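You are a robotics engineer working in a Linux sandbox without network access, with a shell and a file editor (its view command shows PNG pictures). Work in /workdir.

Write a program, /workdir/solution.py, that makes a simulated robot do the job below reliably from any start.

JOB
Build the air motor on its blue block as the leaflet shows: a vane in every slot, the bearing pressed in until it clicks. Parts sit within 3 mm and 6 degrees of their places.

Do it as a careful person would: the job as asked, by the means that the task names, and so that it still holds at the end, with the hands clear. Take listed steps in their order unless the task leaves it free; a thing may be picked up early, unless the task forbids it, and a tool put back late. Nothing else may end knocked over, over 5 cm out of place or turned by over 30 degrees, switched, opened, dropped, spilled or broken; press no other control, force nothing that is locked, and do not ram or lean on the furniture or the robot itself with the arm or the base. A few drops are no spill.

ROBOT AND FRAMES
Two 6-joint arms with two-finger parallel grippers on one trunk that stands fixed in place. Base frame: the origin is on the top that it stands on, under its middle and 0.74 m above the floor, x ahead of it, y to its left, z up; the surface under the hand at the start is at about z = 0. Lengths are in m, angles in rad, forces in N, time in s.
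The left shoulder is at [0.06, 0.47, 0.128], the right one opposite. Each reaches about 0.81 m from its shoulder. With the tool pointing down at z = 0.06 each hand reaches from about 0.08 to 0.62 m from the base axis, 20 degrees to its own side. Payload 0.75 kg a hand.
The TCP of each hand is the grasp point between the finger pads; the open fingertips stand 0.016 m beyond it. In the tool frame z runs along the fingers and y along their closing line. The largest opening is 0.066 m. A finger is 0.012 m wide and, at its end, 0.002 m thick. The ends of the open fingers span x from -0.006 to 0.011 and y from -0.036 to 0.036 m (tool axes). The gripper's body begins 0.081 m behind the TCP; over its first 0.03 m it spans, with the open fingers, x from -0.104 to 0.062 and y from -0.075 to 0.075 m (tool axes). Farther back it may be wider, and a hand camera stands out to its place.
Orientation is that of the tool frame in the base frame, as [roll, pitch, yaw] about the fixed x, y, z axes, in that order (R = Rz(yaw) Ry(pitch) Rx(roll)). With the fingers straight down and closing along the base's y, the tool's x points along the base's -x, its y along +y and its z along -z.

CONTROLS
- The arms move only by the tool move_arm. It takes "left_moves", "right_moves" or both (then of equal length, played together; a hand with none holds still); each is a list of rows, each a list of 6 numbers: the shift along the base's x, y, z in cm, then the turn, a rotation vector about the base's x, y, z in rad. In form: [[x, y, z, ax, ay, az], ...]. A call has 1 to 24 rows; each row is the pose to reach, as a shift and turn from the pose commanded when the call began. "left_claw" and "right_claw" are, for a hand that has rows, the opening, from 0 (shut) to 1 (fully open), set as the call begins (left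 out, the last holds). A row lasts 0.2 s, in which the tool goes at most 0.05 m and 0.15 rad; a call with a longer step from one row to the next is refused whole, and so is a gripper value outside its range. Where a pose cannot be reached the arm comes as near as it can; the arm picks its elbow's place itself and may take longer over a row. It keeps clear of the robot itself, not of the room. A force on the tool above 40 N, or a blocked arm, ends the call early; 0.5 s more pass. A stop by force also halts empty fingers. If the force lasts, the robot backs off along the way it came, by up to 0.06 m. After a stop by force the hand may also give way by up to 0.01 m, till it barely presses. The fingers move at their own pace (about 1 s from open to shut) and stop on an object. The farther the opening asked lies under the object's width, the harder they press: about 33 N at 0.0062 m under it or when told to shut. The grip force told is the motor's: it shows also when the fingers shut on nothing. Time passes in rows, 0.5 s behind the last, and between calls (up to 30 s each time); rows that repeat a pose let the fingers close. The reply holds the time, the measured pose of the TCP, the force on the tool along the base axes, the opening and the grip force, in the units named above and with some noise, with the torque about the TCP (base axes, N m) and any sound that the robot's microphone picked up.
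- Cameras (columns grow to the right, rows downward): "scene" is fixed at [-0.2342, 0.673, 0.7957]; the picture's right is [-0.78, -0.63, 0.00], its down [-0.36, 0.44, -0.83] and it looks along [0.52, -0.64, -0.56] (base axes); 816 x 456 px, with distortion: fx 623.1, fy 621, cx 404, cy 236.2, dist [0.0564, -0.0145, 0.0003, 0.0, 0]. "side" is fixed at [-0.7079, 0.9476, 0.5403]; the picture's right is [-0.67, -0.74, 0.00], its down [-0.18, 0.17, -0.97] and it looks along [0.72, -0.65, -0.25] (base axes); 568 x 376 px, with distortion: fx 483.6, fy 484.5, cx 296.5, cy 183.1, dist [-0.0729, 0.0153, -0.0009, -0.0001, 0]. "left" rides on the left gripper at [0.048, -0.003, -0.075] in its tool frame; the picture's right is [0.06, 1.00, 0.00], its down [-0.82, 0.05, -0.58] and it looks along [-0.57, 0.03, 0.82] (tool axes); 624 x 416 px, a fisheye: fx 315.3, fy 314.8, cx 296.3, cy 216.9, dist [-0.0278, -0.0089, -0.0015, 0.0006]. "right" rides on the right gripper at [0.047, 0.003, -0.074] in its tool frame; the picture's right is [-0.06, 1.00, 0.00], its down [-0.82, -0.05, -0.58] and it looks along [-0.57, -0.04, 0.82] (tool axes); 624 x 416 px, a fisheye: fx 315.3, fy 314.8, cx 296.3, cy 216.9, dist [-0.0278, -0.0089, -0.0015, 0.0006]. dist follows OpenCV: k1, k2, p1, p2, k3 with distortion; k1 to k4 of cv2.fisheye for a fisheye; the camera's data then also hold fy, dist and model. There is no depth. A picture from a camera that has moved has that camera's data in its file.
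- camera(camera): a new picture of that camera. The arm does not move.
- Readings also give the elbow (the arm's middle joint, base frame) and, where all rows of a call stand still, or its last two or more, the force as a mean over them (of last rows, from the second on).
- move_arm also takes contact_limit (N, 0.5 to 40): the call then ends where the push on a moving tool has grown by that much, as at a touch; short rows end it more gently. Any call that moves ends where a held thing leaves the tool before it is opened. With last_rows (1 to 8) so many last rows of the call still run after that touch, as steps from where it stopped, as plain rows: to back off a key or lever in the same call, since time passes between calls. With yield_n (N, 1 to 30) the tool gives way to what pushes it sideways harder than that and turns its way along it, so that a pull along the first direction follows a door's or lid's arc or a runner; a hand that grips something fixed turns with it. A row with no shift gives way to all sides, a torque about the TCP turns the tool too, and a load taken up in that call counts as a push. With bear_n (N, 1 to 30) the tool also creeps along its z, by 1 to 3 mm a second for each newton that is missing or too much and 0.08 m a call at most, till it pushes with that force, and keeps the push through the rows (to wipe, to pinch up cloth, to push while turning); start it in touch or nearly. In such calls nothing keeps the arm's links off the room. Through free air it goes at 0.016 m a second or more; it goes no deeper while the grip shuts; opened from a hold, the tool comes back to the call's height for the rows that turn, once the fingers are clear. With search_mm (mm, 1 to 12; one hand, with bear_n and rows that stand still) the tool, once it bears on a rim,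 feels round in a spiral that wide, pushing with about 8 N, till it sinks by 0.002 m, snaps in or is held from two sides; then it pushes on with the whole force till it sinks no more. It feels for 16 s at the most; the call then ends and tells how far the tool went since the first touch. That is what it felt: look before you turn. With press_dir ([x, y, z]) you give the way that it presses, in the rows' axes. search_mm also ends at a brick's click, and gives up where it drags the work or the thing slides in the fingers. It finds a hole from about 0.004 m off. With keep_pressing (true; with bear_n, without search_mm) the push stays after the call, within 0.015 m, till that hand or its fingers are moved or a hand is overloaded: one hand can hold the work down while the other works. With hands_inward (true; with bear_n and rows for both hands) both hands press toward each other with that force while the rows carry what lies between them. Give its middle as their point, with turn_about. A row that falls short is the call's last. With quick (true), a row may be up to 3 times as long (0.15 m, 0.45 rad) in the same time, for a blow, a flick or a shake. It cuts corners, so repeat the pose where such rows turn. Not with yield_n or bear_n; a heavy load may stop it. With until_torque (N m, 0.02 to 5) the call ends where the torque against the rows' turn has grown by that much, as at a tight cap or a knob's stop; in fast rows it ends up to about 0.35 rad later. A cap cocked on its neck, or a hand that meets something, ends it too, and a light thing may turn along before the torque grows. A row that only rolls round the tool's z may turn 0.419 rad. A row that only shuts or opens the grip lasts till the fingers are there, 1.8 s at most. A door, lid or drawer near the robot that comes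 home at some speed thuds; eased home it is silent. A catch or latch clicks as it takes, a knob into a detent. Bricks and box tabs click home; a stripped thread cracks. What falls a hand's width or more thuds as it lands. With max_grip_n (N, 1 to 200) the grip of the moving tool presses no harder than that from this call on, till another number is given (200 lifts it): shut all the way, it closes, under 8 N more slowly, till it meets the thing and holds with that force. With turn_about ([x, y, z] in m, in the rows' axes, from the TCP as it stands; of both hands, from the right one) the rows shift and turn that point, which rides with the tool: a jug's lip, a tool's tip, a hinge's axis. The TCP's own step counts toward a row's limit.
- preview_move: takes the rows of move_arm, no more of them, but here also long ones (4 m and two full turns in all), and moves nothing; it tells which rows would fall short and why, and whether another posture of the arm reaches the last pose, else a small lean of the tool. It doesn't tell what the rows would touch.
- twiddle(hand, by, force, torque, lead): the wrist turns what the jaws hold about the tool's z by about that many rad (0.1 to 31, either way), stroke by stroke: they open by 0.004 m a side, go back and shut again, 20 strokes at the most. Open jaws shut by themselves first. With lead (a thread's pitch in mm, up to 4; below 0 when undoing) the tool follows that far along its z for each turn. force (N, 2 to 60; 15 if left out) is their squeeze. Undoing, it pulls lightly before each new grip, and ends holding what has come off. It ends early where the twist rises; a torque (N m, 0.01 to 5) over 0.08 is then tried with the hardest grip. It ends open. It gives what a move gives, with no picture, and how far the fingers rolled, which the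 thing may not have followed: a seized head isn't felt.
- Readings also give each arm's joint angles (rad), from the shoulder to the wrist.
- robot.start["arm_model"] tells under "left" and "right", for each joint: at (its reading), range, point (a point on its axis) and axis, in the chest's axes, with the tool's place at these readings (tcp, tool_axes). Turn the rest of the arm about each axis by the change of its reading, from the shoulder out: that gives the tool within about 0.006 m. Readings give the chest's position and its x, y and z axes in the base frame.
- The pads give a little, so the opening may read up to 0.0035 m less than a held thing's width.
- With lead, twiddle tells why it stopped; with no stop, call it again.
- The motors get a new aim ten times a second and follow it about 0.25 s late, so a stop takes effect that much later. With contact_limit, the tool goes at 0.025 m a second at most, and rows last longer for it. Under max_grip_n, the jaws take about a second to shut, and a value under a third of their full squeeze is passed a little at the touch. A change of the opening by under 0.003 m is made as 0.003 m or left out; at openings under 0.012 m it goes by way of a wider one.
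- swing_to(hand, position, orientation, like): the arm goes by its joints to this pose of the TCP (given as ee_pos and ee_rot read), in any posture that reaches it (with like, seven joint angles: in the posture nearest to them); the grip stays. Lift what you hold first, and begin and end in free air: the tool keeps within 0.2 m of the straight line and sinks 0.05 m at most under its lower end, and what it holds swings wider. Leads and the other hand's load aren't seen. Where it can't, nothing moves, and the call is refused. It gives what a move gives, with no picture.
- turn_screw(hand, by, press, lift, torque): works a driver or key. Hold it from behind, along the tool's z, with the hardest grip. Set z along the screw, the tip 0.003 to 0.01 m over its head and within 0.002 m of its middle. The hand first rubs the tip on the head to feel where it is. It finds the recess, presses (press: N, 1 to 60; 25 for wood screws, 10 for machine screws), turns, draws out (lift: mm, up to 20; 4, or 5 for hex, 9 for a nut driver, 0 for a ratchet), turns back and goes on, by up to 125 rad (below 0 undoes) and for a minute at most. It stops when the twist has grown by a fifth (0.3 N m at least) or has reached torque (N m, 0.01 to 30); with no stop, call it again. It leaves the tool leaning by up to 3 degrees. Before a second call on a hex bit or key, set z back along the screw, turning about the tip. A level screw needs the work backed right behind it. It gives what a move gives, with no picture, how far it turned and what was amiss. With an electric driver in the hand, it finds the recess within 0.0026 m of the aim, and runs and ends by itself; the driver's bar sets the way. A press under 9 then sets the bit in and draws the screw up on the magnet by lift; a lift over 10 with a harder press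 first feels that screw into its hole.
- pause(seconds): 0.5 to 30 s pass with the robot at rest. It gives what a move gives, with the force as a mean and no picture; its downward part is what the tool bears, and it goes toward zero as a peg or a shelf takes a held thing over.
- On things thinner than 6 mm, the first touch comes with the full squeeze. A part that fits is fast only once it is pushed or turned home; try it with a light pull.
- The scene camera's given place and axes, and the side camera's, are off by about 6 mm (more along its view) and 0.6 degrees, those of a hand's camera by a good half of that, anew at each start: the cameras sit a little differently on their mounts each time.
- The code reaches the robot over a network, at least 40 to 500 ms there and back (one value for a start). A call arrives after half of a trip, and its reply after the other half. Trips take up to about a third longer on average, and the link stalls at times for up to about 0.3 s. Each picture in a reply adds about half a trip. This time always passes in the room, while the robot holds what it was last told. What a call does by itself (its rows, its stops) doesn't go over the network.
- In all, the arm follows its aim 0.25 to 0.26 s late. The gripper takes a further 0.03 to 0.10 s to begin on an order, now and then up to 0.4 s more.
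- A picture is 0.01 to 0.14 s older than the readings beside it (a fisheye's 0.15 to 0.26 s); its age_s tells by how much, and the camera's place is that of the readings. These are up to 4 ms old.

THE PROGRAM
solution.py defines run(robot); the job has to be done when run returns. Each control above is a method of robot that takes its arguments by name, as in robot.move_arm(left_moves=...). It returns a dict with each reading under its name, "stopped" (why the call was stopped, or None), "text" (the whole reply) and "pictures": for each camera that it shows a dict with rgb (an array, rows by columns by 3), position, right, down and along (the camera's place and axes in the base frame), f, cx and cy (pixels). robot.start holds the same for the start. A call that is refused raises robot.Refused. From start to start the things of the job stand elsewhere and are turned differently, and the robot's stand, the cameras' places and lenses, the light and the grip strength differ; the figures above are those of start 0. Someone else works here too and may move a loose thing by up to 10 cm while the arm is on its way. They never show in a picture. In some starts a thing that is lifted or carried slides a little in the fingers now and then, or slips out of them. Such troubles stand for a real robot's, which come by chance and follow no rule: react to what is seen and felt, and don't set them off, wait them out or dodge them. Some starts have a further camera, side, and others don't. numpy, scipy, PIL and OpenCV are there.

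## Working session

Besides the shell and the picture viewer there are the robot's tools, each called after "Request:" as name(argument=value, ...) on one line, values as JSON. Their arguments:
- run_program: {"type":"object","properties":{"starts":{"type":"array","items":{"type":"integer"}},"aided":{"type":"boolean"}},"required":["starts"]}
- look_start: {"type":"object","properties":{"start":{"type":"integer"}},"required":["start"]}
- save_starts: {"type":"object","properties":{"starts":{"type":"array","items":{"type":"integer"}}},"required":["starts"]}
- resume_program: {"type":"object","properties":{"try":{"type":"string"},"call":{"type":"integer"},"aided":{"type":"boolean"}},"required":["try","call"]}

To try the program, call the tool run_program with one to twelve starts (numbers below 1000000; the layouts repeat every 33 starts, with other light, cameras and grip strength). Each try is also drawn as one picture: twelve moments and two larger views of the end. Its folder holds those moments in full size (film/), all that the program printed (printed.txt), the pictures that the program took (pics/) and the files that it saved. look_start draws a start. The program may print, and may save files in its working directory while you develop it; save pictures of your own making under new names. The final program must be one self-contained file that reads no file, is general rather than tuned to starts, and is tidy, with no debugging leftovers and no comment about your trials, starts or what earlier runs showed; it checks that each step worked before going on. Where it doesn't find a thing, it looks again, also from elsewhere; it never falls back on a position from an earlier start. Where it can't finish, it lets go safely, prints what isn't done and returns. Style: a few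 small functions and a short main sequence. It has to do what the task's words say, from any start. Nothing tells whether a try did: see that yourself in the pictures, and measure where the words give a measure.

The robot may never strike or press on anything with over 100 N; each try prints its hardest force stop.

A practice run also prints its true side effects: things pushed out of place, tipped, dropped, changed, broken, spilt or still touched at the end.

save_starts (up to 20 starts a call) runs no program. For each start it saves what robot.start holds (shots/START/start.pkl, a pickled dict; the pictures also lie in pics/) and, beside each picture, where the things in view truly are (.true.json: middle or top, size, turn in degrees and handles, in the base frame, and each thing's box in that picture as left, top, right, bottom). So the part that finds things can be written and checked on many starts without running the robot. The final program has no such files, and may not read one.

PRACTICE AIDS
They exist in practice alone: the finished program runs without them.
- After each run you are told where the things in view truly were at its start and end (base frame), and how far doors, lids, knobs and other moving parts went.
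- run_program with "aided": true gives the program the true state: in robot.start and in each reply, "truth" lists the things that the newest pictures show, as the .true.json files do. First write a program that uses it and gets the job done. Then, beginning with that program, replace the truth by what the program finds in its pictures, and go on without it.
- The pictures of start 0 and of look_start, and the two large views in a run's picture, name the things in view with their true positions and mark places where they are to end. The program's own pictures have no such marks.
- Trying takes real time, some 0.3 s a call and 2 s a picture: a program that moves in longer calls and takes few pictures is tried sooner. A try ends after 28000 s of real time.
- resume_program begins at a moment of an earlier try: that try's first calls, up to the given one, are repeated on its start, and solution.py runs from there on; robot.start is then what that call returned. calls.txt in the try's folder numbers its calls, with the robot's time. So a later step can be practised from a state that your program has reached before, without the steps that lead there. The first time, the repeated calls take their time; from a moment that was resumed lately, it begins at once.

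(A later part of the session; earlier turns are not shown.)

```bash
cd /workdir && ls && cat src/f_steps.py
```

```text
base.py
build.sh
cal.pkl
core.py
dbg.py
dev_drag.py
dev_from.py
dev_hooks.py
dev_prev.py
dev_prev2.py
dev_rep.py
dev_run1.py
dev_run2.py
dev_run3.py
dev_run4.py
dev_turn.py
dev_x.py
dry.py
from.sh
lay.py
lg.sh
lib.py
mont.py
old
ov.py
ovs.py
p1.py
p10a.py
p10b.py
p2.py
p3.py
p4.py
p5.py
p6.py
p8a.py
p8b.py
p8c.py
p8d.py
p8e.py
p8f.py
pics
plot.py
raw.py
runs
shots
sm.sh
solution.py
src
src_ctx10
src_ctx11
src_ctx4
src_ctx5
src_ctx6
src_ctx7
src_ctx8
src_ctx9
start0
sub.py
t10.py
t11.py
t12.py
t13.py
t14.py
t15.py
t16.py
t17.py
t18.py
t19.py
t20.py
t21.py
t22.py
t23.py
t24.py
t25.py
t26.py
t27.py
t28.py
t29.py
t30.py
t31.py
t32.py
t33.py
t40.py
t41.py
t42.py
t43.py
t44.py
t45.py
t46.py
t47.py
t48.py
t48b.py
t49.py
t50.py
t51.py
v
# ---------------------------------------------------------------- planning

def strain(arm, T, obstacles, openings=(0, OPEN)):
    """How awkward it is to work at a hand pose and above it; infinite without reach or room."""
    postures = np.array([arm.readings_for(up(height) @ T) for height in (0, 0.035, 0.07)])
    play = np.minimum(postures - LOWEST, HIGHEST - postures)
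    if not np.all(play > 0.04):
        return np.inf
    room = min(arm.clearance(q, obstacles, openings) for q in postures[::2])
    headroom = arm.clearance(arm.above(postures[1], CRUISING), obstacles)
    stretch, twist, lean = np.maximum(1.3 - postures[:, 2], 0), postures[0, [3, 5]], np.pi - tilt_of(T)
    cost = np.mean(0.6 / play) + 2 * stretch @ stretch + 0.05 * twist @ twist + 1.25 * lean ** 2
    cost += sum(np.abs(q - postures[0]).max() < 0.12 for q in arm.mishaps)
    return np.inf if room < 0.001 else cost + 0.002 / room + 0.002 / max(headroom, 0.001)


def seat_strain(arm, part, seat, grip, obstacles):
    """The strain of setting a part on a seat.

    A seat or pin hole off the motor's axis is best looked at from outside. The cylinder's hole belongs nearly between
    the fingers, where a push on it cannot swing the cylinder.
    """
    outward, T = (seat @ (PIN_HOME if part.mark else np.eye(4)) - arm.bench.block.pose)[:2, 3], seat @ grip
    best = 0.008 if part is arm.bench.cylinder else np.linalg.norm(outward)
    askew = abs(outward @ T[:2, 0] - best) * (np.linalg.norm(outward) < 0.03)
    return strain(arm, T, obstacles, (part.width, part.width + 0.012)) + 50 * askew


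def stood_up(T, angle):
    """The pose of a rotor that lay at T and is raised by an angle, with its short end just over the table."""
    T = T @ up(0.034) @ pose(turn=(0, -angle, 0)) @ up(-0.034)
    return up(0.001 - apply(T, [(0.02, 0, 0.0123), (0.005, 0, 0)])[:, 2].min()) @ T


def ways(bench, part, start, seats):
    """The ways (cost, arm, grip, seat's number) to move a part from the start to one of the seats."""
    obstacles, slender = bench.obstacles(part), 0 < part.width < 0.005
    starts, leans, sides = [start], np.arange(0.15 if slender else -0.3, 0.91, 0.15), part.sides
    if part.lying:
        starts, leans, sides = [stood_up(start, k * np.pi / 4) for k in range(3)], np.arange(-1.1, 1.11, 0.1), sides[::12]
    for arm, lean, side in product(bench.arms, leans, sides):
        grip = up(part.hold + 0.003 * abs(lean)) @ side @ pointing_down(0, lean) @ inverse(TIPS)
        cost = max(strain(arm, T @ grip, obstacles, (part.width, part.opening)) for T in starts)
        for k, seat in enumerate(seats if cost < np.inf else []):
            yield cost + seat_strain(arm, part, seat, grip, obstacles), arm, grip, k


def least_cost(bench, part, start, seat):
    return min(map(first, ways(bench, part, start, [seat])), default=np.inf)


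def plan(bench, part, seats):
    """The arm and the grip with which a part is moved most easily."""
    for cost, arm, grip, _ in sorted(ways(bench, part, part.pose, seats), key=first):
        if cost < np.inf and arm.admits(part.pose @ grip):
            print('plan', part.name, arm.side, round(cost, 2), 'lean', round(np.pi - tilt_of(grip), 2), arm.readings_for(part.pose @ grip), arm.readings_for(seats[_] @ grip))  #D
            return arm, grip
    raise OutOfReach(f'the {part.name} is out of reach')


def free_spot(part, arm, like):
    """A pose on the table with room for a part, in easy reach of an arm and turned towards it like the given pose."""
    spots = np.array(list(product(np.arange(0.1, 0.5, 0.01), np.arange(-0.4, 0.41, 0.01))))
    costs = 5 * np.maximum(0.075 - KDTree(arm.bench.obstacles(part)[:, :2]).query(spots)[0], 0)
    for shoulder in (arm.shoulder, arm.bench.nearest(part.pose[:3, 3]).shoulder):
        costs += (np.linalg.norm(spots - shoulder[:2], axis=1) - 0.36) ** 2
    best = spots[np.argmin(costs)]
    return flat(*best, yaw_of(like) + bearing_of(best - arm.shoulder[:2]) - bearing_of(like[:3, 3] - arm.shoulder))


# ---------------------------------------------------------------- keeping things in sight

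SLIDES = ((0, 0), (0.006, 0), (0.012, 0), (0, 0.15), (0, -0.15), (0, 0.33), (0, -0.33))


def miss(now, wanted):
    """Sideways and upward distance, tilt and turn between two poses of a thing."""
    d = inverse(wanted) @ now
    return np.array([*d[:3, 3], tilt_of(d), yaw_of(d)])


def slid(part, turns=(0,)):
    """The poses that a held part may have slid, swung or turned to."""
    return [part.shifted([0, 0, 0, 0, swing, 0]) @ flat(0, 0, turn, -slide) for slide, swing in SLIDES for turn in turns]


def look_around(arm, picture, things):
    """Measures things that may stand a little off their place."""
    base, former, fits = things[0], things[0].at, []
    for thing in things:
        thing.doubt(3 if thing is base else 0 if thing.found or thing.held else 1)
    for x, y in product(range(-15, 16, 5), repeat=2):
        base.at = flat(x * MM, y * MM, 0) @ former
        arm.fit(picture, things, WIDE[2:])
        fits.append((sum(thing.fitting for thing in things) - np.hypot(x, y), base.at))
    base.at = max(fits, key=first)[1]
    return arm.look(picture, things, WIDE[2:])


def track(arm, things):
    """Measures things that are about where they were; allows for more if they do not fit."""
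    picture = arm.picture()
    for part in arm.bench.carried:
        if not arm.holds(part):
            raise Trouble(f'the {part.name} has slipped from the fingers')
    standing = [thing for thing in things if not thing.held]
    for thing in standing:
        thing.doubt(0.2)
    if not (arm.look(picture, things, NEAR) or look_around(arm, picture, things)):
        print('lost sight', [(t.name, t.seen, t.fitting) for t in things])  #D
        raise Trouble('the ' + ' and the '.join(thing.name for thing in standing if not thing.found) + ' cannot be seen')
    return picture


def measure_held(arm, things, turns=(0,)):
    """Measures how the last of the things sits in the fingers."""
    part, picture = things[-1], track(arm, things)
    if part.mark:
        turn_anew(picture, part)
        arm.look(picture, things, NEAR)
    best_guess(arm, picture, things, slid(part, turns), part.clarity + 0.08, WIDE[1:])
    if not part.found:
        raise Trouble(f'the {part.name} cannot be seen in the fingers')


def check_held(arm, picture, things):
    """Makes sure that the last of the things still sits in the fingers as it was measured."""
    part, seat, before = things[-1], things[-1].at, snapshot(arm, *things)
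    best_guess(arm, picture, things, slid(part), part.clarity + 0.35, WIDE[1:])
    steady = part.found and np.all(np.abs(miss(part.at, seat)) < [0.0005, 0.0005, 0.0005, 0.02, 0.02])
    recall(before)
    if not steady:
        raise Slid(f'the {part.name} has slid in the fingers')


def side_views(arm, T, thing):
    """Hand poses at the height and turn of T from which the camera sees a thing's top past the fingers, the easier first."""
    top, eye = apply(thing.pose, [0, 0, thing.height]), arm.eye_at(T, arm.errors)[:3, 3]
    rays = [T[:3, :3] @ [-0.21, side, 1] for side in (0.4, -0.4)]
    views = [pose(top - eye - ray * (top - eye)[2] / ray[2]) @ T for ray in rays]
    strains = [strain(arm, view, arm.bench.obstacles()) for view in views]
    return [views[k] for k in np.argsort(strains) if strains[k] < np.inf] or [T]


# ---------------------------------------------------------------- handling

PIN_HOME = pose((0, 0.0247, 0.0153))
NUDGES = np.array([(0, 0), (0, 0), (0.7, 0), (-0.7, 0), (0, 0.6), (0, -0.6), (1.4, 0), (-1.4, 0)])


def settle(arm, things, wanted, point, tolerance):
    """Looks and comes down anew till the hand is at wanted(); the tolerance holds for a frame that rides with it."""
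    for k in range(8):
        picture = track(arm, things)
        if things[-1].held:
            check_held(arm, picture, things)
        off = miss(arm.pose @ point(), wanted() @ point())
        print(' settle', things[-1].name, np.round(off * 1e3, 1), [(t.seen, t.fitting) for t in things])  #D
        if np.all(np.abs(off) < np.array(tolerance) * MM * (1 + 0.05 * k ** 2 + 0.1 * k)):
            return
        arm.learn(np.clip(1 / (k + 0.15), 0.3, 1))
        arm.approach(wanted())
    raise Trouble('the hand does not settle')


def reach_for(arm, part, grip):
    """Brings the open fingers down round a part."""
    things = [thing for thing in (part.parent, None if part.lying else part) if thing]
    things = arm.bench.stack if part in arm.bench.stack else things
    clear = part.height - apply(grip, TIPS[:3, 3])[2] + 0.01
    arm.grip(part.opening)
    arm.travel(up(clear + 0.012) @ part.pose @ grip)
    settle(arm, things, lambda: up(clear) @ part.pose @ grip, lambda: inverse(grip) @ up(part.hold), (1, 1, 3, 20, 20))
    for height in (0.006, 0):
        arm.learn(GENTLY)
        arm.straight(up(height) @ part.pose @ grip)
    track(arm, things)
    print(' round', miss(arm.pose @ inverse(grip) @ up(part.hold), part.pose @ up(part.hold)) * 1e3, [(t.seen, t.fitting) for t in things])  #D


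def grasp(arm, part, grip):
    reach_for(arm, part, grip)
    arm.grip(0)
    print(' width', arm.opening, arm.reply[arm.side + '_grip_force'])  #D
    if not arm.holds(part):
        raise Trouble(f'the fingers missed the {part.name}')


def take_hold(bench, part, goal):
    """Grips a thing so that it can be moved to the goal without lifting it; returns the arm and the grip."""
    arm, grip = plan(bench, part, [goal])
    grasp(arm, part, grip)
    return arm, inverse(part.pose) @ arm.pose


def stand_up(arm, part):
    """Raises a lying rotor by its shaft while the table bears its other end."""
    start = part.pose
    for angles in np.linspace(0, np.pi / 2, 20).reshape(4, 5):
        arm.learn(GENTLY)
        arm.follow([arm.readings_for(stood_up(start, angle) @ inverse(part.at)) for angle in angles])
        print(' stand', miss(part.pose, stood_up(start, angles[-1])) * 1e3, arm.reply[arm.side + '_ft_force'], arm.opening, held_truth(part))  #D


def pick(arm, part, grip):
    """Lifts a part out; the closing fingers draw it to their middle."""
    grasp(arm, part, grip)
    lying, off = part.lying, inverse(TIPS) @ inverse(arm.pose) @ part.pose @ grip @ TIPS
    seat = TIPS @ pose(off[:3, 3] * [1, 0, 1], turn_of(off) * [0, 1, part.name != 'vane' and not lying]) @ inverse(grip @ TIPS)
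    part.put(arm, seat, SLIDING * [0.5, 0.5, 0.2, 0.5, 0.3, 0.5])
    if lying:
        stand_up(arm, part)
    arm.rise(0.075 if part in arm.bench.stack else 0.04)
    arm.bench.stack = [thing for thing in arm.bench.stack if thing is not part]
    measure_held(arm, [part], SLOTS / 6 if lying else (0,))
    print(' held', part.seen, part.fitting, miss(part.at, seat) * 1e3, held_truth(part))  #D


def peek(arm, part, place):
    """From beside the motor, measures how the part sits in the fingers; for a part with a pin hole, also how the pin leans."""
    bench = arm.bench
    if part is bench.cylinder:
        bench.pin.put(bench.block, bench.pin.at, STANDING)
    for view in side_views(arm, place @ inverse(part.at), bench.pin if part.mark else bench.stack[-1])[:2 if part.mark else 1]:
        arm.travel(view)
        part.doubt(0.2)
        before = part.at  #D
        measure_held(arm, bench.stack + [part])
        print(' peek', part.name, part.seen, part.fitting, miss(part.at, before) * 1e3, held_truth(part), (bench.pin.seen, bench.pin.fitting, apply(bench.pin.at, [0, 0, .068]) * 1e3) if part.mark else '')  #D
    part.put(arm, part.at, np.zeros(6))


def lower(arm, things, place, stops, enough):
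    """Lowers the last of the things from stop to stop, taking aim at each; fails if it is held up or swings too early."""
    part, free = things[-1], arm.push
    for height in [*stops, stops[-1], stops[-1]]:
        arm.learn(GENTLY)
        arm.straight(place(height) @ inverse(part.at), 0.002)
        track(arm, things)
        short = miss(part.pose, place(height))[2]
        print(' lower', part.name, round(height * 1e3, 1), np.round(miss(part.pose, place(height)) * 1e3, 1), np.round(arm.push - free, 1), [(t.seen, t.fitting) for t in things], held_truth(part))  #D
        held_up = arm.push - free > 6 and short > 0.001 or not part.found and height > 0.002
        if held_up or height == stops[-1] and height + short < enough:
            break
    return height + short < enough


def along_pin(pin, level):
    """The lean for a part whose bottom is at a level: the pin's own till its hole has caught the pin, then less and less."""
    top, foot = apply(pin.at, [0, 0, pin.height]), apply(PIN_HOME, [0, 0, 0.012])
    share = np.clip((level - top[2] + 0.016) / 0.009, 0, 1)
    return pose(foot, share * np.cross([0, 0, 1], top - foot) / (top - foot)[2]) @ pose(-foot)


def insert(arm, part, parent, home, stops, tolerance):
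    """Takes aim at the first stop and lowers the part through the others; draws back and aims anew where it sticks."""
    bench, stops = arm.bench, np.array(stops) * MM
    stack_top = max(thing.pose[2, 3] + thing.height for thing in bench.stack)
    things = [thing for thing in bench.stack if not (part.mark and thing is bench.pin)] + [part]

    def place(height):
        lean = along_pin(bench.pin, home[2, 3] + height) if part.mark else np.eye(4)
        return pose([*(nudge @ arm.pose[:2, :2].T * MM), 0]) @ parent.pose @ lean @ up(height) @ home

    for nudge in NUDGES:
        peek(arm, part, place(max(stops[0] + 0.02, stack_top + 0.02 - (parent.pose @ home)[2, 3])))
        arm.travel(place(stops[0] + 0.01) @ inverse(part.at))
        with suppress(Slid):
            settle(arm, things, lambda: place(stops[0]) @ inverse(part.at), lambda: part.at, tolerance)
            if lower(arm, things, place, stops[1:], max(stops[-1], 0) + tolerance[2] * MM):
                return
        print(' AGAIN')  #D
        arm.rise(stops[0] + 0.015 - miss(part.pose, place(0))[2])
    raise Trouble(f'the {part.name} does not go in')


def push_home(arm, things, goal, most):
    """Pushes the hand straight down till it stalls at goal(), with up to most newtons; tells the height it got to."""
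    lag, load, height = arm.lag, 0, (arm.pose - goal())[2, 3]
< truncated lines 378-383 >
...int(' push', load, (apply(arm.pose, TIPS[:3, 3]) - apply(goal(), TIPS[:3, 3])) * 1e3, turn_of(arm.pose @ inverse(goal())) * 1e3, arm.reply[arm.side + '_ft_force'], np.round((arm.lag - lag) * 1e3), [m for m in in_motor() if 'pin' in m])  #D
        load += 2.5 * (before - height < 0.0007)
        if load > most or height < -0.003 or height < 0.001 and before - height < 0.0006 and load > 7:
            break
    arm.lag = lag
    for _ in range(2):
        arm.straight(up(height) @ goal())
        track(arm, things)
        arm.learn(0.6)
        print(' eased', (apply(arm.pose, TIPS[:3, 3]) - apply(goal(), TIPS[:3, 3])) * 1e3, turn_of(arm.pose @ inverse(goal())) * 1e3, arm.reply[arm.side + '_ft_force'], [m for m in in_motor() if 'pin' in m])  #D
    return height


def sink(arm, part, grip, height):
    """Takes a part on down from a height as far as the fingers have room, so that it falls the least."""
    way = [arm.readings_for(up(level) @ part.pose @ grip) for level in np.arange(height, 0, -0.0012)]
    room = partial(arm.clearance, obstacles=arm.bench.obstacles(part), openings=(part.width, part.width + 0.012))
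    arm.learn(GENTLY)
    arm.follow(list(takewhile(lambda q: room(q) > 0.0015, way)))
    print(' sunk', miss(arm.pose @ inverse(grip), part.pose) * 1e3, round(yaw_of(part.at) - bearing_of(part.at[:3, 3]), 1), round(np.degrees(wrap(bearing_of((part.parent.at @ part.at)[:3, 3]) - np.pi / 2))), round(bearing_of(part.at[:3, 3]) / SIXTH), arm.reply[arm.side + '_ft_force'])  #D


def let_go(arm, part):
    arm.grip(part.width + 0.012)
    arm.rise(0.045)
    arm.grip(OPEN)


def set_down(arm, part, spot):
    arm.travel(up(0.02) @ spot @ inverse(part.at))
    for height in (0.01, 0.003, -0.002, -0.002):
        arm.learn(GENTLY)
        arm.straight(up(height) @ spot @ inverse(part.at), 0.002)
        print(' down', miss(part.pose, spot) * 1e3, arm.push, held_truth(part))  #D
    let_go(arm, part.put(None, spot, LYING))


def relay(bench, part, seat):
    """Moves a part to a free spot first, if it can be set on its seat much more easily from there."""
    spots = [free_spot(part, arm, seat) for arm in bench.arms]
    costs = [0.2 * least_cost(bench, part, part.pose, spot) + least_cost(bench, part, spot, seat) for spot in spots]
    print(' relay', part.name, np.array(costs), round(least_cost(bench, part, part.pose, seat), 2), spots[np.argmin(costs)][:2, 3])  #D
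    if min(costs) + 0.7 < least_cost(bench, part, part.pose, seat):
        arm, grip = plan(bench, part, [spots[np.argmin(costs)]])
        pick(arm, part, grip)
        set_down(arm, part, spots[np.argmin(costs)])
        locate(bench, part)


def draw_out(bench, thing):
    """Slides a thing that stands too close to the robot a little towards the block, past its neighbours."""
    others = KDTree(bench.obstacles(thing)[:, :2])
    shifts = [pose(apply(spin(way), [0.03, 0, 0])) for way in ALL_ROUND]
    goal = min(shifts, key=lambda shift: np.linalg.norm((shift @ thing.pose - bench.block.pose)[:2, 3])
               - 20 * min(others.query(apply(shift, thing.points)[:, :2])[0].min(), 0.012)) @ thing.pose
    arm, grip = take_hold(bench, thing, goal)
    bench.movable.remove(thing)
    arm.straight(up(0.002) @ goal @ grip)
    let_go(arm, thing.put(None, goal, LYING))
    locate(bench, thing)


def fetch(bench, part, seats):
    if part.mark:
        relay(bench, part, seats[0])
    try:
        arm, grip = plan(bench, part, seats)
    except OutOfReach:
        if part.base not in bench.movable:
            raise
        draw_out(bench, part.base)
        arm, grip = plan(bench, part, seats)
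    pick(arm, part, grip)


def install(bench, part, parent, homes, stops, tolerance):
    """Moves a part to the handiest of its homes on the parent; returns the arm and the grip that still hold it."""
    locate(bench, bench.block if part.held else part.base)
    seats = [up(max(stops[-1], 0) * MM) @ parent.pose @ home for home in homes]
    if not part.held:
        fetch(bench, part, seats)
    arm, obstacles = part.parent, bench.obstacles()
    home = homes[np.argmin([seat_strain(arm, part, seat, inverse(part.at), obstacles) for seat in seats])]
    insert(arm, part, parent, home, stops, tolerance)
    grip = inverse(part.at)
    part.put(parent, home, LYING * [0.6, 0.6, 5, 1, 1, 1])
    return arm, grip


def confirm(arm, part, proud=0.0):
    """Lets go of a part and checks from two sides that it has stayed where it was set; it may stand a little proud."""
    let_go(arm, part)
    spread = min(proud or 0.002, 0.003)
    home, part.at = part.at, part.at @ up(spread / 2)
    part.cov[2, 2] += spread ** 2
    if part not in arm.bench.stack:
        arm.bench.stack.append(part)
    track(arm, arm.bench.stack)
    arm.travel(side_views(arm, arm.pose, part)[0])
    track(arm, arm.bench.stack)
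    print(' placed', part.name, miss(part.at, home) * 1e3, [(t.seen, t.fitting) for t in arm.bench.stack], in_motor())  #D
    if np.any(np.abs(miss(part.at, home)) > [0.0025, 0.0025, 0.002 + proud, 0.09, 0.09]):
        raise Trouble(f'the {part.name} does not sit in its place')
    if not proud:
        part.at = up(home[2, 3] - part.at[2, 3]) @ part.at


# ---------------------------------------------------------------- the rotor's slots

def turn_rotor(bench, angle):
    """Turns the rotor by its shaft through about the angle, to where the pin stands between two slots."""
    rotor = bench.rotor
    angle -= wrap(yaw_of(rotor.at) + angle, SIXTH)
    arm, grip = take_hold(bench, rotor, rotor.pose @ spin(angle))
    arm.learn(GENTLY)
    arm.follow([arm.readings_for(rotor.pose @ spin(turn) @ grip) for turn in np.linspace(0, angle, 9)])
    print(' turned', round(angle, 2), miss(arm.pose @ inverse(grip), rotor.pose @ spin(angle)) * 1e3, arm.reply[arm.side + '_ft_force'])  #D
    rotor.put(bench.block, rotor.at @ spin(angle), LYING * [0.6, 0.6, 5, 1, 1, 4])
    let_go(arm, rotor)
    track(arm, bench.stack)
    print(' rotor yaw', round(np.degrees(wrap(yaw_of(rotor.at), SIXTH)), 1), in_motor())  #D


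def vane_ends(arm):
    """View by view, how far from the rotor's axis the brown of a vane reaches in each slot; zero if there is none."""
    rotor, radii = arm.bench.rotor, np.arange(0.014, 0.026, 0.0004)
    for yaw in (None, 0.9, -0.9):
        if yaw is None or look_at(arm, apply(rotor.pose, [0, 0, 0.056]), 0.09, yaw):
            picture = track(arm, arm.bench.stack)
            lines = [apply(inverse(picture.eye) @ rotor.pose @ flat(0, 0, slot, 0.0545), np.outer(radii, [1, 0, 0])) for slot in SLOTS]
            brown = picture.sample(picture.rgb, picture.pixels(np.array(lines))) @ [1, -1.2, 0]
            print(' ends', np.max(radii * (brown > max(9, 0.5 * brown.max())), 1) * 1e3 - 5.5, brown.max().round(), in_motor()[-1])  #D
            yield np.max(radii * (brown > max(9, 0.5 * brown.max())), 1)


def bring_slot_round(bench, vane, homes):
    """Turns the rotor till a free home is about as handy as any, the way round that leaves the first vanes near the pin."""
    way = -np.sign(apply(inverse(bench.block.pose), bench.nearest(bench.holder.pose[:3, 3]).shoulder)[0])
    for _ in range(5):
        seats = [up(0.026) @ bench.rotor.pose @ home for home in VANE_HOMES]
        costs = np.full(len(seats), np.inf)
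        for cost, _, _, k in ways(bench, vane, vane.pose, seats):
            costs[k] = min(costs[k], cost)
        print(' slot costs', costs, homes)  #D
        if not costs[homes].min() > costs.min() + 2.5:
            return
        turn_rotor(bench, way * SIXTH)


def farthest_end(ends, bearings, steps):
    """How far the vanes will reach after some sixths of a turn: they creep outwards, but not past the bore's wall."""
    for k in range(1, abs(steps) + 1):
        ends = np.minimum(ends + 0.0009, 0.0235 - 0.003 * np.sin(bearings + np.sign(steps) * k * SIXTH))
    return ends.max()


# ---------------------------------------------------------------- the steps of the leaflet

VANE_HOMES = [spin(slot) @ flat(0.0137, 0, half, 0.011) for slot in SLOTS for half in (0, np.pi)]


def set_pin(bench):
    """Starts the pin in its tight hole, as far as the grip on it allows; one that stands askew is taken anew."""
    pin, block = bench.pin, bench.block
    if pin.parent is block:
        arm, grip = take_hold(bench, pin, pin.pose)
    else:
        arm, grip = install(bench, pin, block, [PIN_HOME @ spin(yaw) for yaw in ALL_ROUND[::2]], (20, 12.4), (0.5, 0.5, 2.8, 20, 100))
    home = PIN_HOME @ spin(yaw_of(pin.at))
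    height = push_home(arm, [block], lambda: block.pose @ home @ grip, 10)
    if height > 0.013:
        pin.put(arm, inverse(grip), SLIDING)
        raise Trouble('the pin does not enter its hole')
    pin.put(block, up(max(height, 0)) @ home, STANDING)
    confirm(arm, pin, max(0.008 - height, 0.0005))


def set_cylinder(bench):
    top = (bench.pin.at[2, 3] + bench.pin.height - 0.031) / MM
    stops = (*(top + np.array([6.5, -2, -7, -11, -16, -24])), 22, 9, 2, -3)
    arm, _ = install(bench, bench.cylinder, bench.block, [up(0.031)], stops, (0.4, 0.4, 2, 15, 10))
    bench.pin.put(bench.block, up(bench.pin.at[2, 3] - PIN_HOME[2, 3]) @ PIN_HOME, STANDING / 4)
    confirm(arm, bench.cylinder)


def press_pin(bench):
    """Pushes the pin to the bottom of its hole with the shut fingertips, now that the cylinder guides it."""
    pin = bench.pin
    pin.width, pin.hold, pin.opening = 0, pin.height + 0.004, 0
    locate(bench, bench.block)
    arm, grip = plan(bench, pin, [pin.pose])
    lowest = TIPS[:3, 3] + [np.clip(0.001 - 0.015 * grip[2, 0], -0.0045, 0.0045), 0, 0.004]
    grip = pose([0, 0, pin.height] - apply(grip, lowest)) @ grip
    for tolerance in (0.0012, 0.0018, 0.0025):
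        reach_for(arm, pin, grip)
        height = push_home(arm, [bench.block, bench.cylinder], lambda: bench.block.pose @ PIN_HOME @ grip, 30)
        arm.rise(0.045)
        print(' pressed pin', height, in_motor())  #D
        if abs(height + 0.0004) < tolerance:
            pin.put(bench.block, PIN_HOME, STANDING / 4)
            return arm.grip(OPEN)
    raise Trouble('the pin does not go home')


def set_rotor(bench):
    rotor = bench.rotor
    homes = [flat(0, 0, yaw, 0.0203) for yaw in (ALL_ROUND if rotor.lying or rotor.held else SLOTS)]
    arm, _ = install(bench, rotor, bench.block, homes, (60, 49, 40, 28, 16, 9, 2, -3), (1, 1, 6, 20, 20))
    confirm(arm, rotor)


def square_rotor(bench):
    """Turns the rotor so that the pin stands between two slots."""
    if abs(wrap(yaw_of(bench.rotor.at), SIXTH)) > 0.06:
        locate(bench, bench.block)
        turn_rotor(bench, 0)


def set_vane(bench):
    vane = next(vane for vane in bench.vanes if vane.parent is not bench.rotor)
    taken = [other.at for other in bench.vanes if other.parent is bench.rotor]
    free = [k for k, home in enumerate(VANE_HOMES) if all(np.linalg.norm((at - home)[:2, 3]) > 0.008 for at in taken)]
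    if not vane.known:
        raise Trouble('a vane has missed its slot')
    if not vane.held:
        bring_slot_round(bench, vane, free)
    arm, grip = install(bench, vane, bench.rotor, [VANE_HOMES[k] for k in free], (49, 41, 33, 26), (0.7, 0.45, 3, 20, 20))
    sink(arm, vane, grip, 0.026)
    let_go(arm, vane)
    if not any(ends[round(bearing_of(vane.at[:3, 3]) / SIXTH)] for ends in vane_ends(arm)):
        vane.put(None, None, LYING)
        raise Trouble('a vane has missed its slot')


def check_vanes(bench):
    """Looks for a vane in every slot; one that has crept far out is turned to where the wall pushes it back."""
    locate(bench, bench.block)
    views = np.array(list(vane_ends(bench.nearest(bench.block.pose[:3, 3]))))
    if not views.any(0).all():
        raise Trouble('a slot is empty')
    reach = partial(farthest_end, np.where(views > 0, views, 1).min(0), yaw_of(bench.rotor.at) + SLOTS)
    steps = min((0, 1, -1, 2, -2, 3, -3), key=lambda steps: max(reach(steps) + 0.0003 * abs(steps), 0.0221))
    for _ in range(abs(steps)):
        turn_rotor(bench, np.sign(steps) * SIXTH)
    square_rotor(bench)


def set_plate(bench):
    stops = (32, 23, 16, 11, 7, 3, -3)
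    arm, _ = install(bench, bench.plate, bench.block, [up(0.0753)], stops, (0.7, 0.7, 2.5, 15, 10))
    confirm(arm, bench.plate)


def set_bearing(bench):
    homes = [flat(0, 0, yaw, 0.085) for yaw in ALL_ROUND[::2]]
    arm, _ = install(bench, bench.bearing, bench.block, homes, (22, 13, 7, 3), (0.6, 0.6, 3, 20, 100))
    confirm(arm, bench.bearing, 0.004)


def press_bearing(bench):
    """Presses the bearing down with the fingertips astride the shaft, harder each time, till it snaps in."""
    rotor = bench.rotor
    rotor.hold, rotor.opening = 0.081, 0.019
    locate(bench, bench.block)
    arm, grip = plan(bench, rotor, [rotor.pose])
    reach_for(arm, rotor, grip)
    for force in (6, 12, 18, 24, 30):
        arm.send([arm.command] * 10, bear_n=force, press_dir=[0, 0, -1])
        print(' press', force, miss(arm.pose @ inverse(grip), rotor.pose) * 1e3, arm.reply[arm.side + '_ft_force'], arm.reply.get('heard'))  #D
        if re.search('snap|click', str(arm.reply.get('heard'))):
            return let_go(arm, rotor)
    raise Trouble('the bearing does not click')


# ---------------------------------------------------------------- the job

STEPS = (overview, get_bearings, find_parts, set_pin, set_cylinder, press_pin, set_rotor, square_rotor, *[set_vane] * 6,
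         check_vanes, set_plate, set_bearing, press_bearing)
MISHAPS = (Trouble, ValueError, cv2.error)


def back_off(bench):
    """After a mishap, lifts the hands clear; what has slipped out is to be sought below the hand."""
    for part in bench.carried:
        if not part.parent.holds(part):
            part.put(None, flat(*part.pose[:2, 3], 0), LYING)
    for arm in bench.arms:
        if not bench.carried:
            arm.grip(arm.opening + 0.012)
        if arm.pose[2, 3] < 0.15:
            arm.mishaps.append(arm.joints)
            with suppress(Trouble):
                arm.rise(0.07)
        if not bench.carried:
            arm.grip(OPEN)


def attempt(bench, step):
    for tries_left in (3, 2, 1, 0):
        try:
            return step(bench)
        except MISHAPS as trouble:  #D
            print('TROUBLE', step.__name__, trouble); film(bench)  #D
            back_off(bench)  #D
            if not tries_left or DEV.get('fragile'): raise  #D
        except MISHAPS:
            back_off(bench)
            if not tries_left:
                raise


def run(robot):
    bench = Bench(robot)
    for done, step in enumerate(STEPS):
        try:
            attempt(bench, step)
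        except MISHAPS as trouble:
            print(f'Stopped, as {trouble}. Not done:', ', '.join(step.__name__.replace('_', ' ') for step in STEPS[done:]))
            break
    for part in bench.carried:
        with suppress(Trouble):
            set_down(part.parent, part, free_spot(part, part.parent, part.pose))
    for arm in bench.arms:
        arm.park()
```

```bash
cd /workdir && cat src/d_arm.py dev_drag.py from.sh build.sh
```

```text
# ---------------------------------------------------------------- the arms

WIDE, NEAR, FINE = (30, 20, 12, 8, 4, 2.5, 2.5), (10, 6, 4, 2.5, 2.5), (5, 3, 2.5)
OPEN = 0.066
FRICTION, LAG = np.array([[3, 15, 10, 3, 5, 5], [0, -2, 14, 0, 0, 0]]) * 1e-3
STIFFNESS = np.array([45, 230, 230, 20, 45, 10])
GENTLY = np.array([0.3, 0.7, 0.7, 0.3, 0.7, 0.3])
CRUISING, LEVELS = 0.2, np.arange(0.05, 0.36, 0.03)
BODY = np.array([[(-24, -80, -120), (28, 80, -76)], [(-115, -22, -170), (0, 22, -76)], [(-40, -40, -240), (40, 40, -76)],
                 [(30, -30, -150), (67, 30, -62)]]) * MM


def gap_to_hand(points, shut, opened, load):
    """The least distance of points in the tool frame from a load's boxes and the gripper, which moves between two openings."""
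    points = np.column_stack([points[:, 0], np.abs(points[:, 1]), points[:, 2]])
    rise = np.clip(0.016 - points[:, 2:], 0, 0.08)
    finger = ([-0.0014, shut / 2, -0.076] + rise * [-0.36, 0, 0], [0.0086, opened / 2 + 0.002, 0.016] + rise * [0.19, 0.45, 0])
    return min(np.linalg.norm(points - np.clip(points, *box), axis=1).min(initial=0.05) for box in (finger, *BODY, *load))


def rows_between(a, b):
    """How many rows it takes from one posture to another at an easy pace."""
    poses = [tool_at(np.zeros(3), q) for q in np.linspace(a, b, 5)]
    steps = [inverse(T) @ U for T, U in zip(poses, poses[1:])]
    most = max(max(np.linalg.norm(step[:3, 3]) / 0.036, np.linalg.norm(turn_of(step)) / 0.13) for step in steps)
    return max(4 * most, abs(a[2] - b[2]) / 0.18)


def drawn_in(q):
    return np.array([q[0], -0.35, 1.95, 0, 1.55, q[5]])


def path_through(*corners):
    """Postures a row apart."""
    return [q for a, b in zip(corners, corners[1:]) for q in np.linspace(a, b, 3 + int(rows_between(a, b)))]


class Arm:
    """One arm with its camera. It learns how the true hand differs from the readings and from the commands."""

    def __init__(self, robot, side, bench):
        self.robot, self.side, self.bench, self.reply = robot, side, bench, robot.start
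        self.shoulder = np.add(robot.start['chest position'], robot.start['arm_model'][side]['point'][1])
        self.command = self.reading
        self.mount = inverse(self.reading) @ Picture(robot.start['pictures'][side]).eye
        self.errors, self.slack = np.zeros(14), np.zeros(6)
        self.aim, self.lag, self.way = self.joints, LAG, np.zeros(6)
        self.parked, self.mishaps = False, []

    @property
    def reading(self):
        T = pose(self.reply[self.side + '_ee_pos'])
        T[:3, :3] = Rotation.from_euler('xyz', self.reply[self.side + '_ee_rot']).as_matrix()
        return T

    @property
    def joints(self):
        return joints_for(self.shoulder, self.reading)

    @property
    def opening(self):
        return self.reply[self.side + '_gripper_width']

    @property
    def push(self):
        return self.reply[self.side + '_ft_force'][2]

    @property
    def pose(self):
        return self.hand_at(self.joints + self.slack, self.errors)

    def hand_at(self, q, errors):
        """True hand pose for joint readings; errors are six joint offsets, two sags and the camera's seat."""
        sag = [0, errors[6] * np.sin(q[1] + 0.2), errors[7] * np.sin(q[1] + q[2]), 0, 0, 0]
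        return tool_at(self.shoulder, q + errors[:6] + sag)

    def readings_for(self, T):
        q = joints_for(self.shoulder, T)
        return q - self.errors[:6] - [0, self.errors[6] * np.sin(q[1] + 0.2), self.errors[7] * np.sin(q[1] + q[2]), 0, 0, 0]

    def eye_at(self, hand, errors):
        return hand @ self.mount @ pose(errors[8:11], errors[11:14])

    # seeing

    def picture(self, fingers_hidden=True):
        picture = Picture(self.robot.camera(camera=self.side)['pictures'][self.side])
        picture.eye = self.eye_at(self.pose, self.errors)
        for sign in (1, -1) if fingers_hidden else ():
            corners = finger_edges(self.opening, sign) + np.outer([2, 2, 1, 0, 0, 0], [0, sign, 0])
            rim = np.vstack([line(a, b, ANY, 8) for a, b in zip(corners, corners[1:])])[:, :3]
            picture.cover(apply(inverse(picture.eye) @ self.pose, rim))
        return picture

    def frames(self, things, errors, slack, shifts):
        """The things in the camera's frame, for a guess at all that is unknown."""
        world = {self: self.hand_at(self.joints + slack, errors)}
        for thing, shift in zip(things, np.reshape(shifts, (-1, 6))):
            base = np.eye(4) if thing.parent is None else world[thing.parent] if thing.parent in world else thing.parent.pose
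            world[thing] = base @ thing.shifted(shift)
        camera = inverse(self.eye_at(world[self], errors))
        return [camera @ world[thing] for thing in things]

    def fit(self, picture, things, reaches):
        cov = block_diag(np.eye(6) * 0.002 ** 2, *[thing.cov for thing in things])
        x, cov, counts = adjust(picture, things, lambda x: self.frames(things, self.errors, self.slack + x[:6], x[6:]), cov, reaches)
        for thing, count in zip(things, counts):
            thing.seen, thing.fitting, thing.clarity = count
            thing.found = thing.fitting >= max(0.45 * thing.seen - 4, 4 * thing.held) and np.sum(counts, 0)[1] >= 20
        return x, cov

    def look(self, picture, things, reaches=FINE):
        """Measures the things (parents first) and the hand's own slack in one picture, if the lowest and topmost fit."""
        x, cov = self.fit(picture, things, reaches)
        standing = [thing for thing in things if not thing.held]
        if standing and not (standing[0].found and standing[-1].found):
            return False
        self.slack = self.slack + x[:6]
        picture.eye = self.eye_at(self.pose, self.errors)
        for k, thing in enumerate(things):
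            own = slice(6 + 6 * k, 12 + 6 * k)
            thing.at, thing.cov = thing.shifted(x[own]), cov[own, own]
        return True

    # moving

    def rows(self, poses):
        rows = [[*(100 * (T[:3, 3] - self.command[:3, 3])), *turn_of(T @ inverse(self.command))] for T in poses]
        return {self.side + '_moves': np.array(rows).tolist()}

    def admits(self, T):
        """Whether a pose is so far from the arm's own base that the robot goes there, with a little to spare."""
        inward = (self.shoulder - T[:3, 3]) * [1, 1, 0]
        if np.linalg.norm(inward) > 0.26:
            return True
        down = [self.over(pose(0.03 * inward) @ T, height) for height in (0.1, -0.003)]
        way = [*np.linspace(drawn_in(self.aim), drawn_in(down[0]), 6), *np.linspace(drawn_in(down[0]), down[0], 4), down[1]]
        return 'fall short' not in self.robot.preview_move(**self.rows([tool_at(self.shoulder, q) for q in way]))['text']

    def send(self, poses, **options):
        """Plays poses as rows; tells whether they ran to their end."""
        try:
            self.reply = self.robot.move_arm(**self.rows(poses), **options)
        except self.robot.Refused as refusal:
            raise Trouble(f'a move was refused: {refusal}')
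        self.command = poses[-1]
        stopped = self.reply['stopped'] or np.abs(joints_for(self.shoulder, self.command) - self.joints)[:3].max() > 0.2
        if stopped and not self.reply['stopped']: print('STOPPED short', joints_for(self.shoulder, self.command), self.joints)  #D
        if stopped or 'bear_n' in options:
            self.take_up()
        return not stopped

    def take_up(self):
        """Reckons the command anew from the readings."""
        self.aim = self.joints + self.slack
        self.command = tool_at(self.shoulder, self.aim + self.way * FRICTION - self.lag)

    def give(self, q):
        """How far each joint gives for a newton from below."""
        heights = np.array([tool_at(self.shoulder, q + turn)[2, 3] for turn in 1e-4 * np.eye(6)])
        return (heights - tool_at(self.shoulder, q)[2, 3]) / 1e-4 / STIFFNESS

    def follow(self, waypoints, load=0, **options):
        """Goes through joint readings; each joint is commanded ahead by as much as friction and a load hold it back.

        A stretched arm goes slowly, as its friction then reads as a large force.
        """
        if np.isnan(waypoints).any():
            raise Trouble('a place is out of reach')
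        poses, q, rest = [], joints_for(self.shoulder, self.command), self.aim
        for self.aim in waypoints:
            turning = np.abs(self.aim - rest) > 0.002
            self.way, rest = np.where(turning, np.sign(self.aim - rest), self.way), np.where(turning, self.aim, rest)
            goal = np.clip(self.aim + self.way * FRICTION - self.lag - load * self.give(self.aim), LOWEST, HIGHEST)
            n = 1 + int(rows_between(q, goal) / np.clip((min(q[2], goal[2]) - 0.55) / 0.6, 0.25, 1))
            poses += [tool_at(self.shoulder, q + (goal - q) * k / n) for k in range(1, n + 1)]
            q = goal
        return all(self.send(poses[k:k + 24], **options) for k in range(0, len(poses), 24))

    def learn(self, gain=1.0):
        """Takes what the joints have fallen short of their aim as the lag to expect."""
        short = np.clip(self.lag + gain * (self.joints + self.slack - self.aim), -0.07, 0.07) - self.lag
        self.aim, self.lag = self.aim + short, self.lag + short

    def grip(self, opening):
        self.send([self.command] * 2, **{self.side + '_claw': float(np.clip(opening / OPEN, 0, 1))})

    def holds(self, part):
        return max(part.width - 0.003, 0.0009) < self.opening < part.width + 0.002

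    def rise(self, height):
        way = [self.over(self.pose, step) for step in np.linspace(0, height, 2 + int(height / 0.007))[1:]]
        for stretch in np.array_split(way, 1 + (height > 0.05)):
            self.learn(GENTLY)
            self.follow(stretch)

    def over(self, T, height):
        """Joint readings for a pose raised straight up, and from the shoulder once the arm is too stretched for that."""
        for straight in np.linspace(height, 0, 12):
            q = self.readings_for(up(straight) @ T)
            if q[2] > 0.72:
                break
        return q if straight == height else self.above(q, T[2, 3] + height)

    def above(self, q, height):
        """A posture raised till the TCP is at least that high: straight up if it is folded, else from the shoulder."""
        T, folded = self.hand_at(q, self.errors), np.clip(2 * (q[2] - 1.9), 0, 1)
        if folded and height > T[2, 3]:
            q = q + wrap(self.readings_for(up(folded * (height - T[2, 3])) @ T) - self.readings_for(T))
        for _ in range(3):
            tcp = self.hand_at(q, self.errors)[:3, 3]
            q = q - [0, max(height - tcp[2], 0) / max(np.linalg.norm(tcp - self.shoulder), 0.2), 0, 0, 0, 0]
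        return q

    def way_down(self, T, height):
        """Joint readings that end at T with every joint last turning its usual way, so that friction repeats."""
        way = [self.over(T, height * share) for share in (1, 1, 1, 0.85, 0.65, 0.45, 0.28, 0.13, 0)]
        return np.array(way) - np.outer([0, 1, 0.4, 0, 0, 0, 0, 0, 0], [0.009, 0, 0, 0.01, 0, 0.012])

    def clearance(self, q, obstacles, openings=(0, OPEN), load=()):
        """The least distance of the hand and forearm from the obstacles, the table and the arm's own base."""
        hand = self.hand_at(q, self.errors)
        points = np.vstack([apply(inverse(hand), obstacles), apply(inverse(tool_at(self.shoulder, q)), TRUNK)])
        points = points[np.all(np.abs(points + [0.02, 0, 0.07]) < [0.14, 0.13, 0.2], 1)]
        elbow = apply(pose(self.shoulder, (0, 0, q[0])) @ pose(turn=(0, q[1], 0)), UPPER_ARM)
        forearm = apply(hand, [0, 0, -HAND]) - elbow
        along = np.clip((obstacles - elbow) @ forearm / FOREARM ** 2, 0, 1)
        lowest = hand[2, 3] + np.min(BODY * hand[2, :3], axis=1).sum(1).min()
        beside = np.linalg.norm(elbow + along[:, None] * forearm - obstacles, axis=1).min() - 0.04
        x, y, z = (apply(hand, [(0, 0.075, -0.09), (0, -0.075, -0.09)]) - self.shoulder).T
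        own_base = np.maximum(np.hypot(x, y) - 0.13, z - 0.025).min()
        return min(gap_to_hand(points, *openings, load), lowest, beside, own_base)

    def lifted(self, path, room):
        """A path at cruising height, but higher or lower where that gives more room; with its cost in front."""
        grid = [[self.above(q, height) for height in LEVELS] for q in path]
        costs = np.maximum(4 - 100 * np.array([list(map(room, column)) for column in grid]), 0) ** 3
        costs[[0, -1]] = np.cumsum(costs[[0, -1]], 1)
        ways = [(0, [])] * len(LEVELS)
        for column, extra in zip(grid, costs + np.maximum(LEVELS - CRUISING, 60 * (CRUISING - LEVELS))):
            best = [min(ways[max(k - 1, 0):k + 2], key=first) for k in range(len(ways))]
            ways = [(cost + more, way + [q]) for (cost, way), more, q in zip(best, extra, column)]
        return min(ways, key=first)

    def route(self, goal):
        """A way to a posture that keeps clear, swung round at full reach or with the hand drawn in."""
        load = [apply(inverse(self.pose), part.points) for part in self.bench.carried if part.parent is self]
        room = partial(self.clearance, obstacles=self.bench.obstacles(), load=[(points.min(0), points.max(0)) for points in load])
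        direct = [self.above(q, CRUISING) for q in path_through(self.above(self.aim, CRUISING), self.above(goal, CRUISING))]
        if min(map(room, direct)) > 0.035:
            return direct
        paths = path_through(self.aim, goal), path_through(self.aim, drawn_in(self.aim), drawn_in(goal), goal)
        return min([self.lifted(path, room) for path in paths], key=first)[1]

    def travel(self, T):
        """Goes over everything and comes down to T; the other arm makes way."""
        for other in self.bench.arms:
            if other is not self:
                other.park()
        way = self.way_down(T, 0.025)
        if np.isnan(way).any():
            raise Trouble('a place is out of reach')
        near = np.linalg.norm(self.pose[:2, 3] - T[:2, 3]) < 0.02 and np.abs(way[0] - self.aim)[3:].max() < 0.3
        self.slack, self.lag, self.parked = np.zeros(6), LAG, False
        if not self.follow([*([] if near else self.route(way[0])), *way]):
            raise Trouble('the arm met something on its way')
        self.take_up()

    def park(self):
        if not self.parked:
            goal = np.array([0.45 * np.sign(self.shoulder[1]), -0.5, 1.7, 0, 1.9, 0])
            self.parked = self.follow([*self.route(goal), goal])

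    def approach(self, T):
        self.follow(self.way_down(T, 0.018))

    def straight(self, T, step=0.004, **options):
        """Moves in a straight line from where the hand is aimed to T."""
        start = self.hand_at(self.aim, self.errors)
        shift, turn = T[:3, 3] - start[:3, 3], turn_of(inverse(start) @ T)
        n = 1 + int(max(np.linalg.norm(shift) / step, np.linalg.norm(turn) / (8 * step)))
        return self.follow([self.readings_for(pose(shift * s) @ start @ pose(turn=turn * s))
                            for s in np.arange(1, n + 1) / n], **options)


def drag_test(bench):
    locate(bench, bench.block)
    rotor = bench.rotor
    for trial, (mode, load) in enumerate((('tan', 2), ('tan', 5), ('rad', 2), ('rad', 6), ('rad', 12))):
        arm = bench.nearest(bench.block.pose[:3, 3])
        views = np.array(list(vane_ends(arm)))
        ends = np.median(views, 0); k = np.argmax(ends); frame = lambda: rotor.pose @ flat(0, 0, SLOTS[k], 0.054)
        best = []
        for a, lean, yaw, sign in product(bench.arms, (-0.15, 0, 0.15, 0.3, 0.45), (np.pi / 2, -np.pi / 2) if mode == 'tan' else (0, np.pi), (1, -1)):
            R = pointing_down(yaw, lean)
            tip = np.array([0.0036 + np.clip(0.001 + 0.015 * lean, -0.0045, 0.0045), sign * 0.034, 0.016])
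            r0 = 0.0232 if mode == 'tan' else ends[k] - 0.0015
            G = pose((r0, 0, 0)) @ R @ pose(-tip)
            if mode == 'tan' and G[0, 3] > r0: continue
            best.append((strain(a, up(0.006) @ frame() @ pose((-0.002, 0, 0)) @ G, bench.obstacles(), (OPEN, OPEN)), a, G, lean))
        cost, arm, G, lean = min(best, key=first)
        print('DRAG', mode, load, arm.side, cost, lean, ends * 1e3 - 5.5)
        if cost == np.inf: continue
        arm.travel(up(0.022) @ frame() @ G)
        settle(arm, bench.stack, lambda: up(0.008) @ frame() @ G, lambda: inverse(G), (0.5, 0.5, 2, 20, 20))
        for h, dx, L in ((0.004, 0, 0), (0, 0, 0), (-0.0005, 0, load), (-0.0005, -0.0015, load), (-0.0005, -0.003, load), (-0.0005, -0.0045, load)):
            if not L: arm.learn(GENTLY)
            arm.straight(up(h) @ frame() @ pose((dx, 0, 0)) @ G, 0.001, load=L)
            track(arm, bench.stack)
            print('  at', miss(arm.pose @ inverse(G), frame()) * 1e3, arm.reply[arm.side + '_ft_force'], in_motor()[-1][-3:])
        arm.rise(0.045)
    list(vane_ends(arm))
STEPS = (*STEPS[:15], drag_test)
#!/bin/bash
# from.sh RUN STEP [UNTIL]: dev build that resumes from checkpoint sSTEP of RUN ('' 0 = from the beginning)
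cd /workdir; echo "FROM, UNTIL = ('$1', $2), ${3:-99}" > dev_from.py; ./build.sh dev_hooks.py dev_from.py
if [ -n "$1" ]; then ls -d runs/$1*; grep -h "CHECKPOINT s$2 " runs/$1*/log.txt | sed 's/.*CHECK/CHECK/'; fi
#!/bin/bash
# build.sh [dev files...]: concatenates src/ (+ dev files) into solution.py; with no dev files, lines ending in #D are left out
cd /workdir
if [ $# -eq 0 ]; then cat src/*.py | grep -v '#D$' > solution.py; else cat src/*.py "$@" > solution.py; fi
python -c "import ast;ast.parse(open('solution.py').read())"
```

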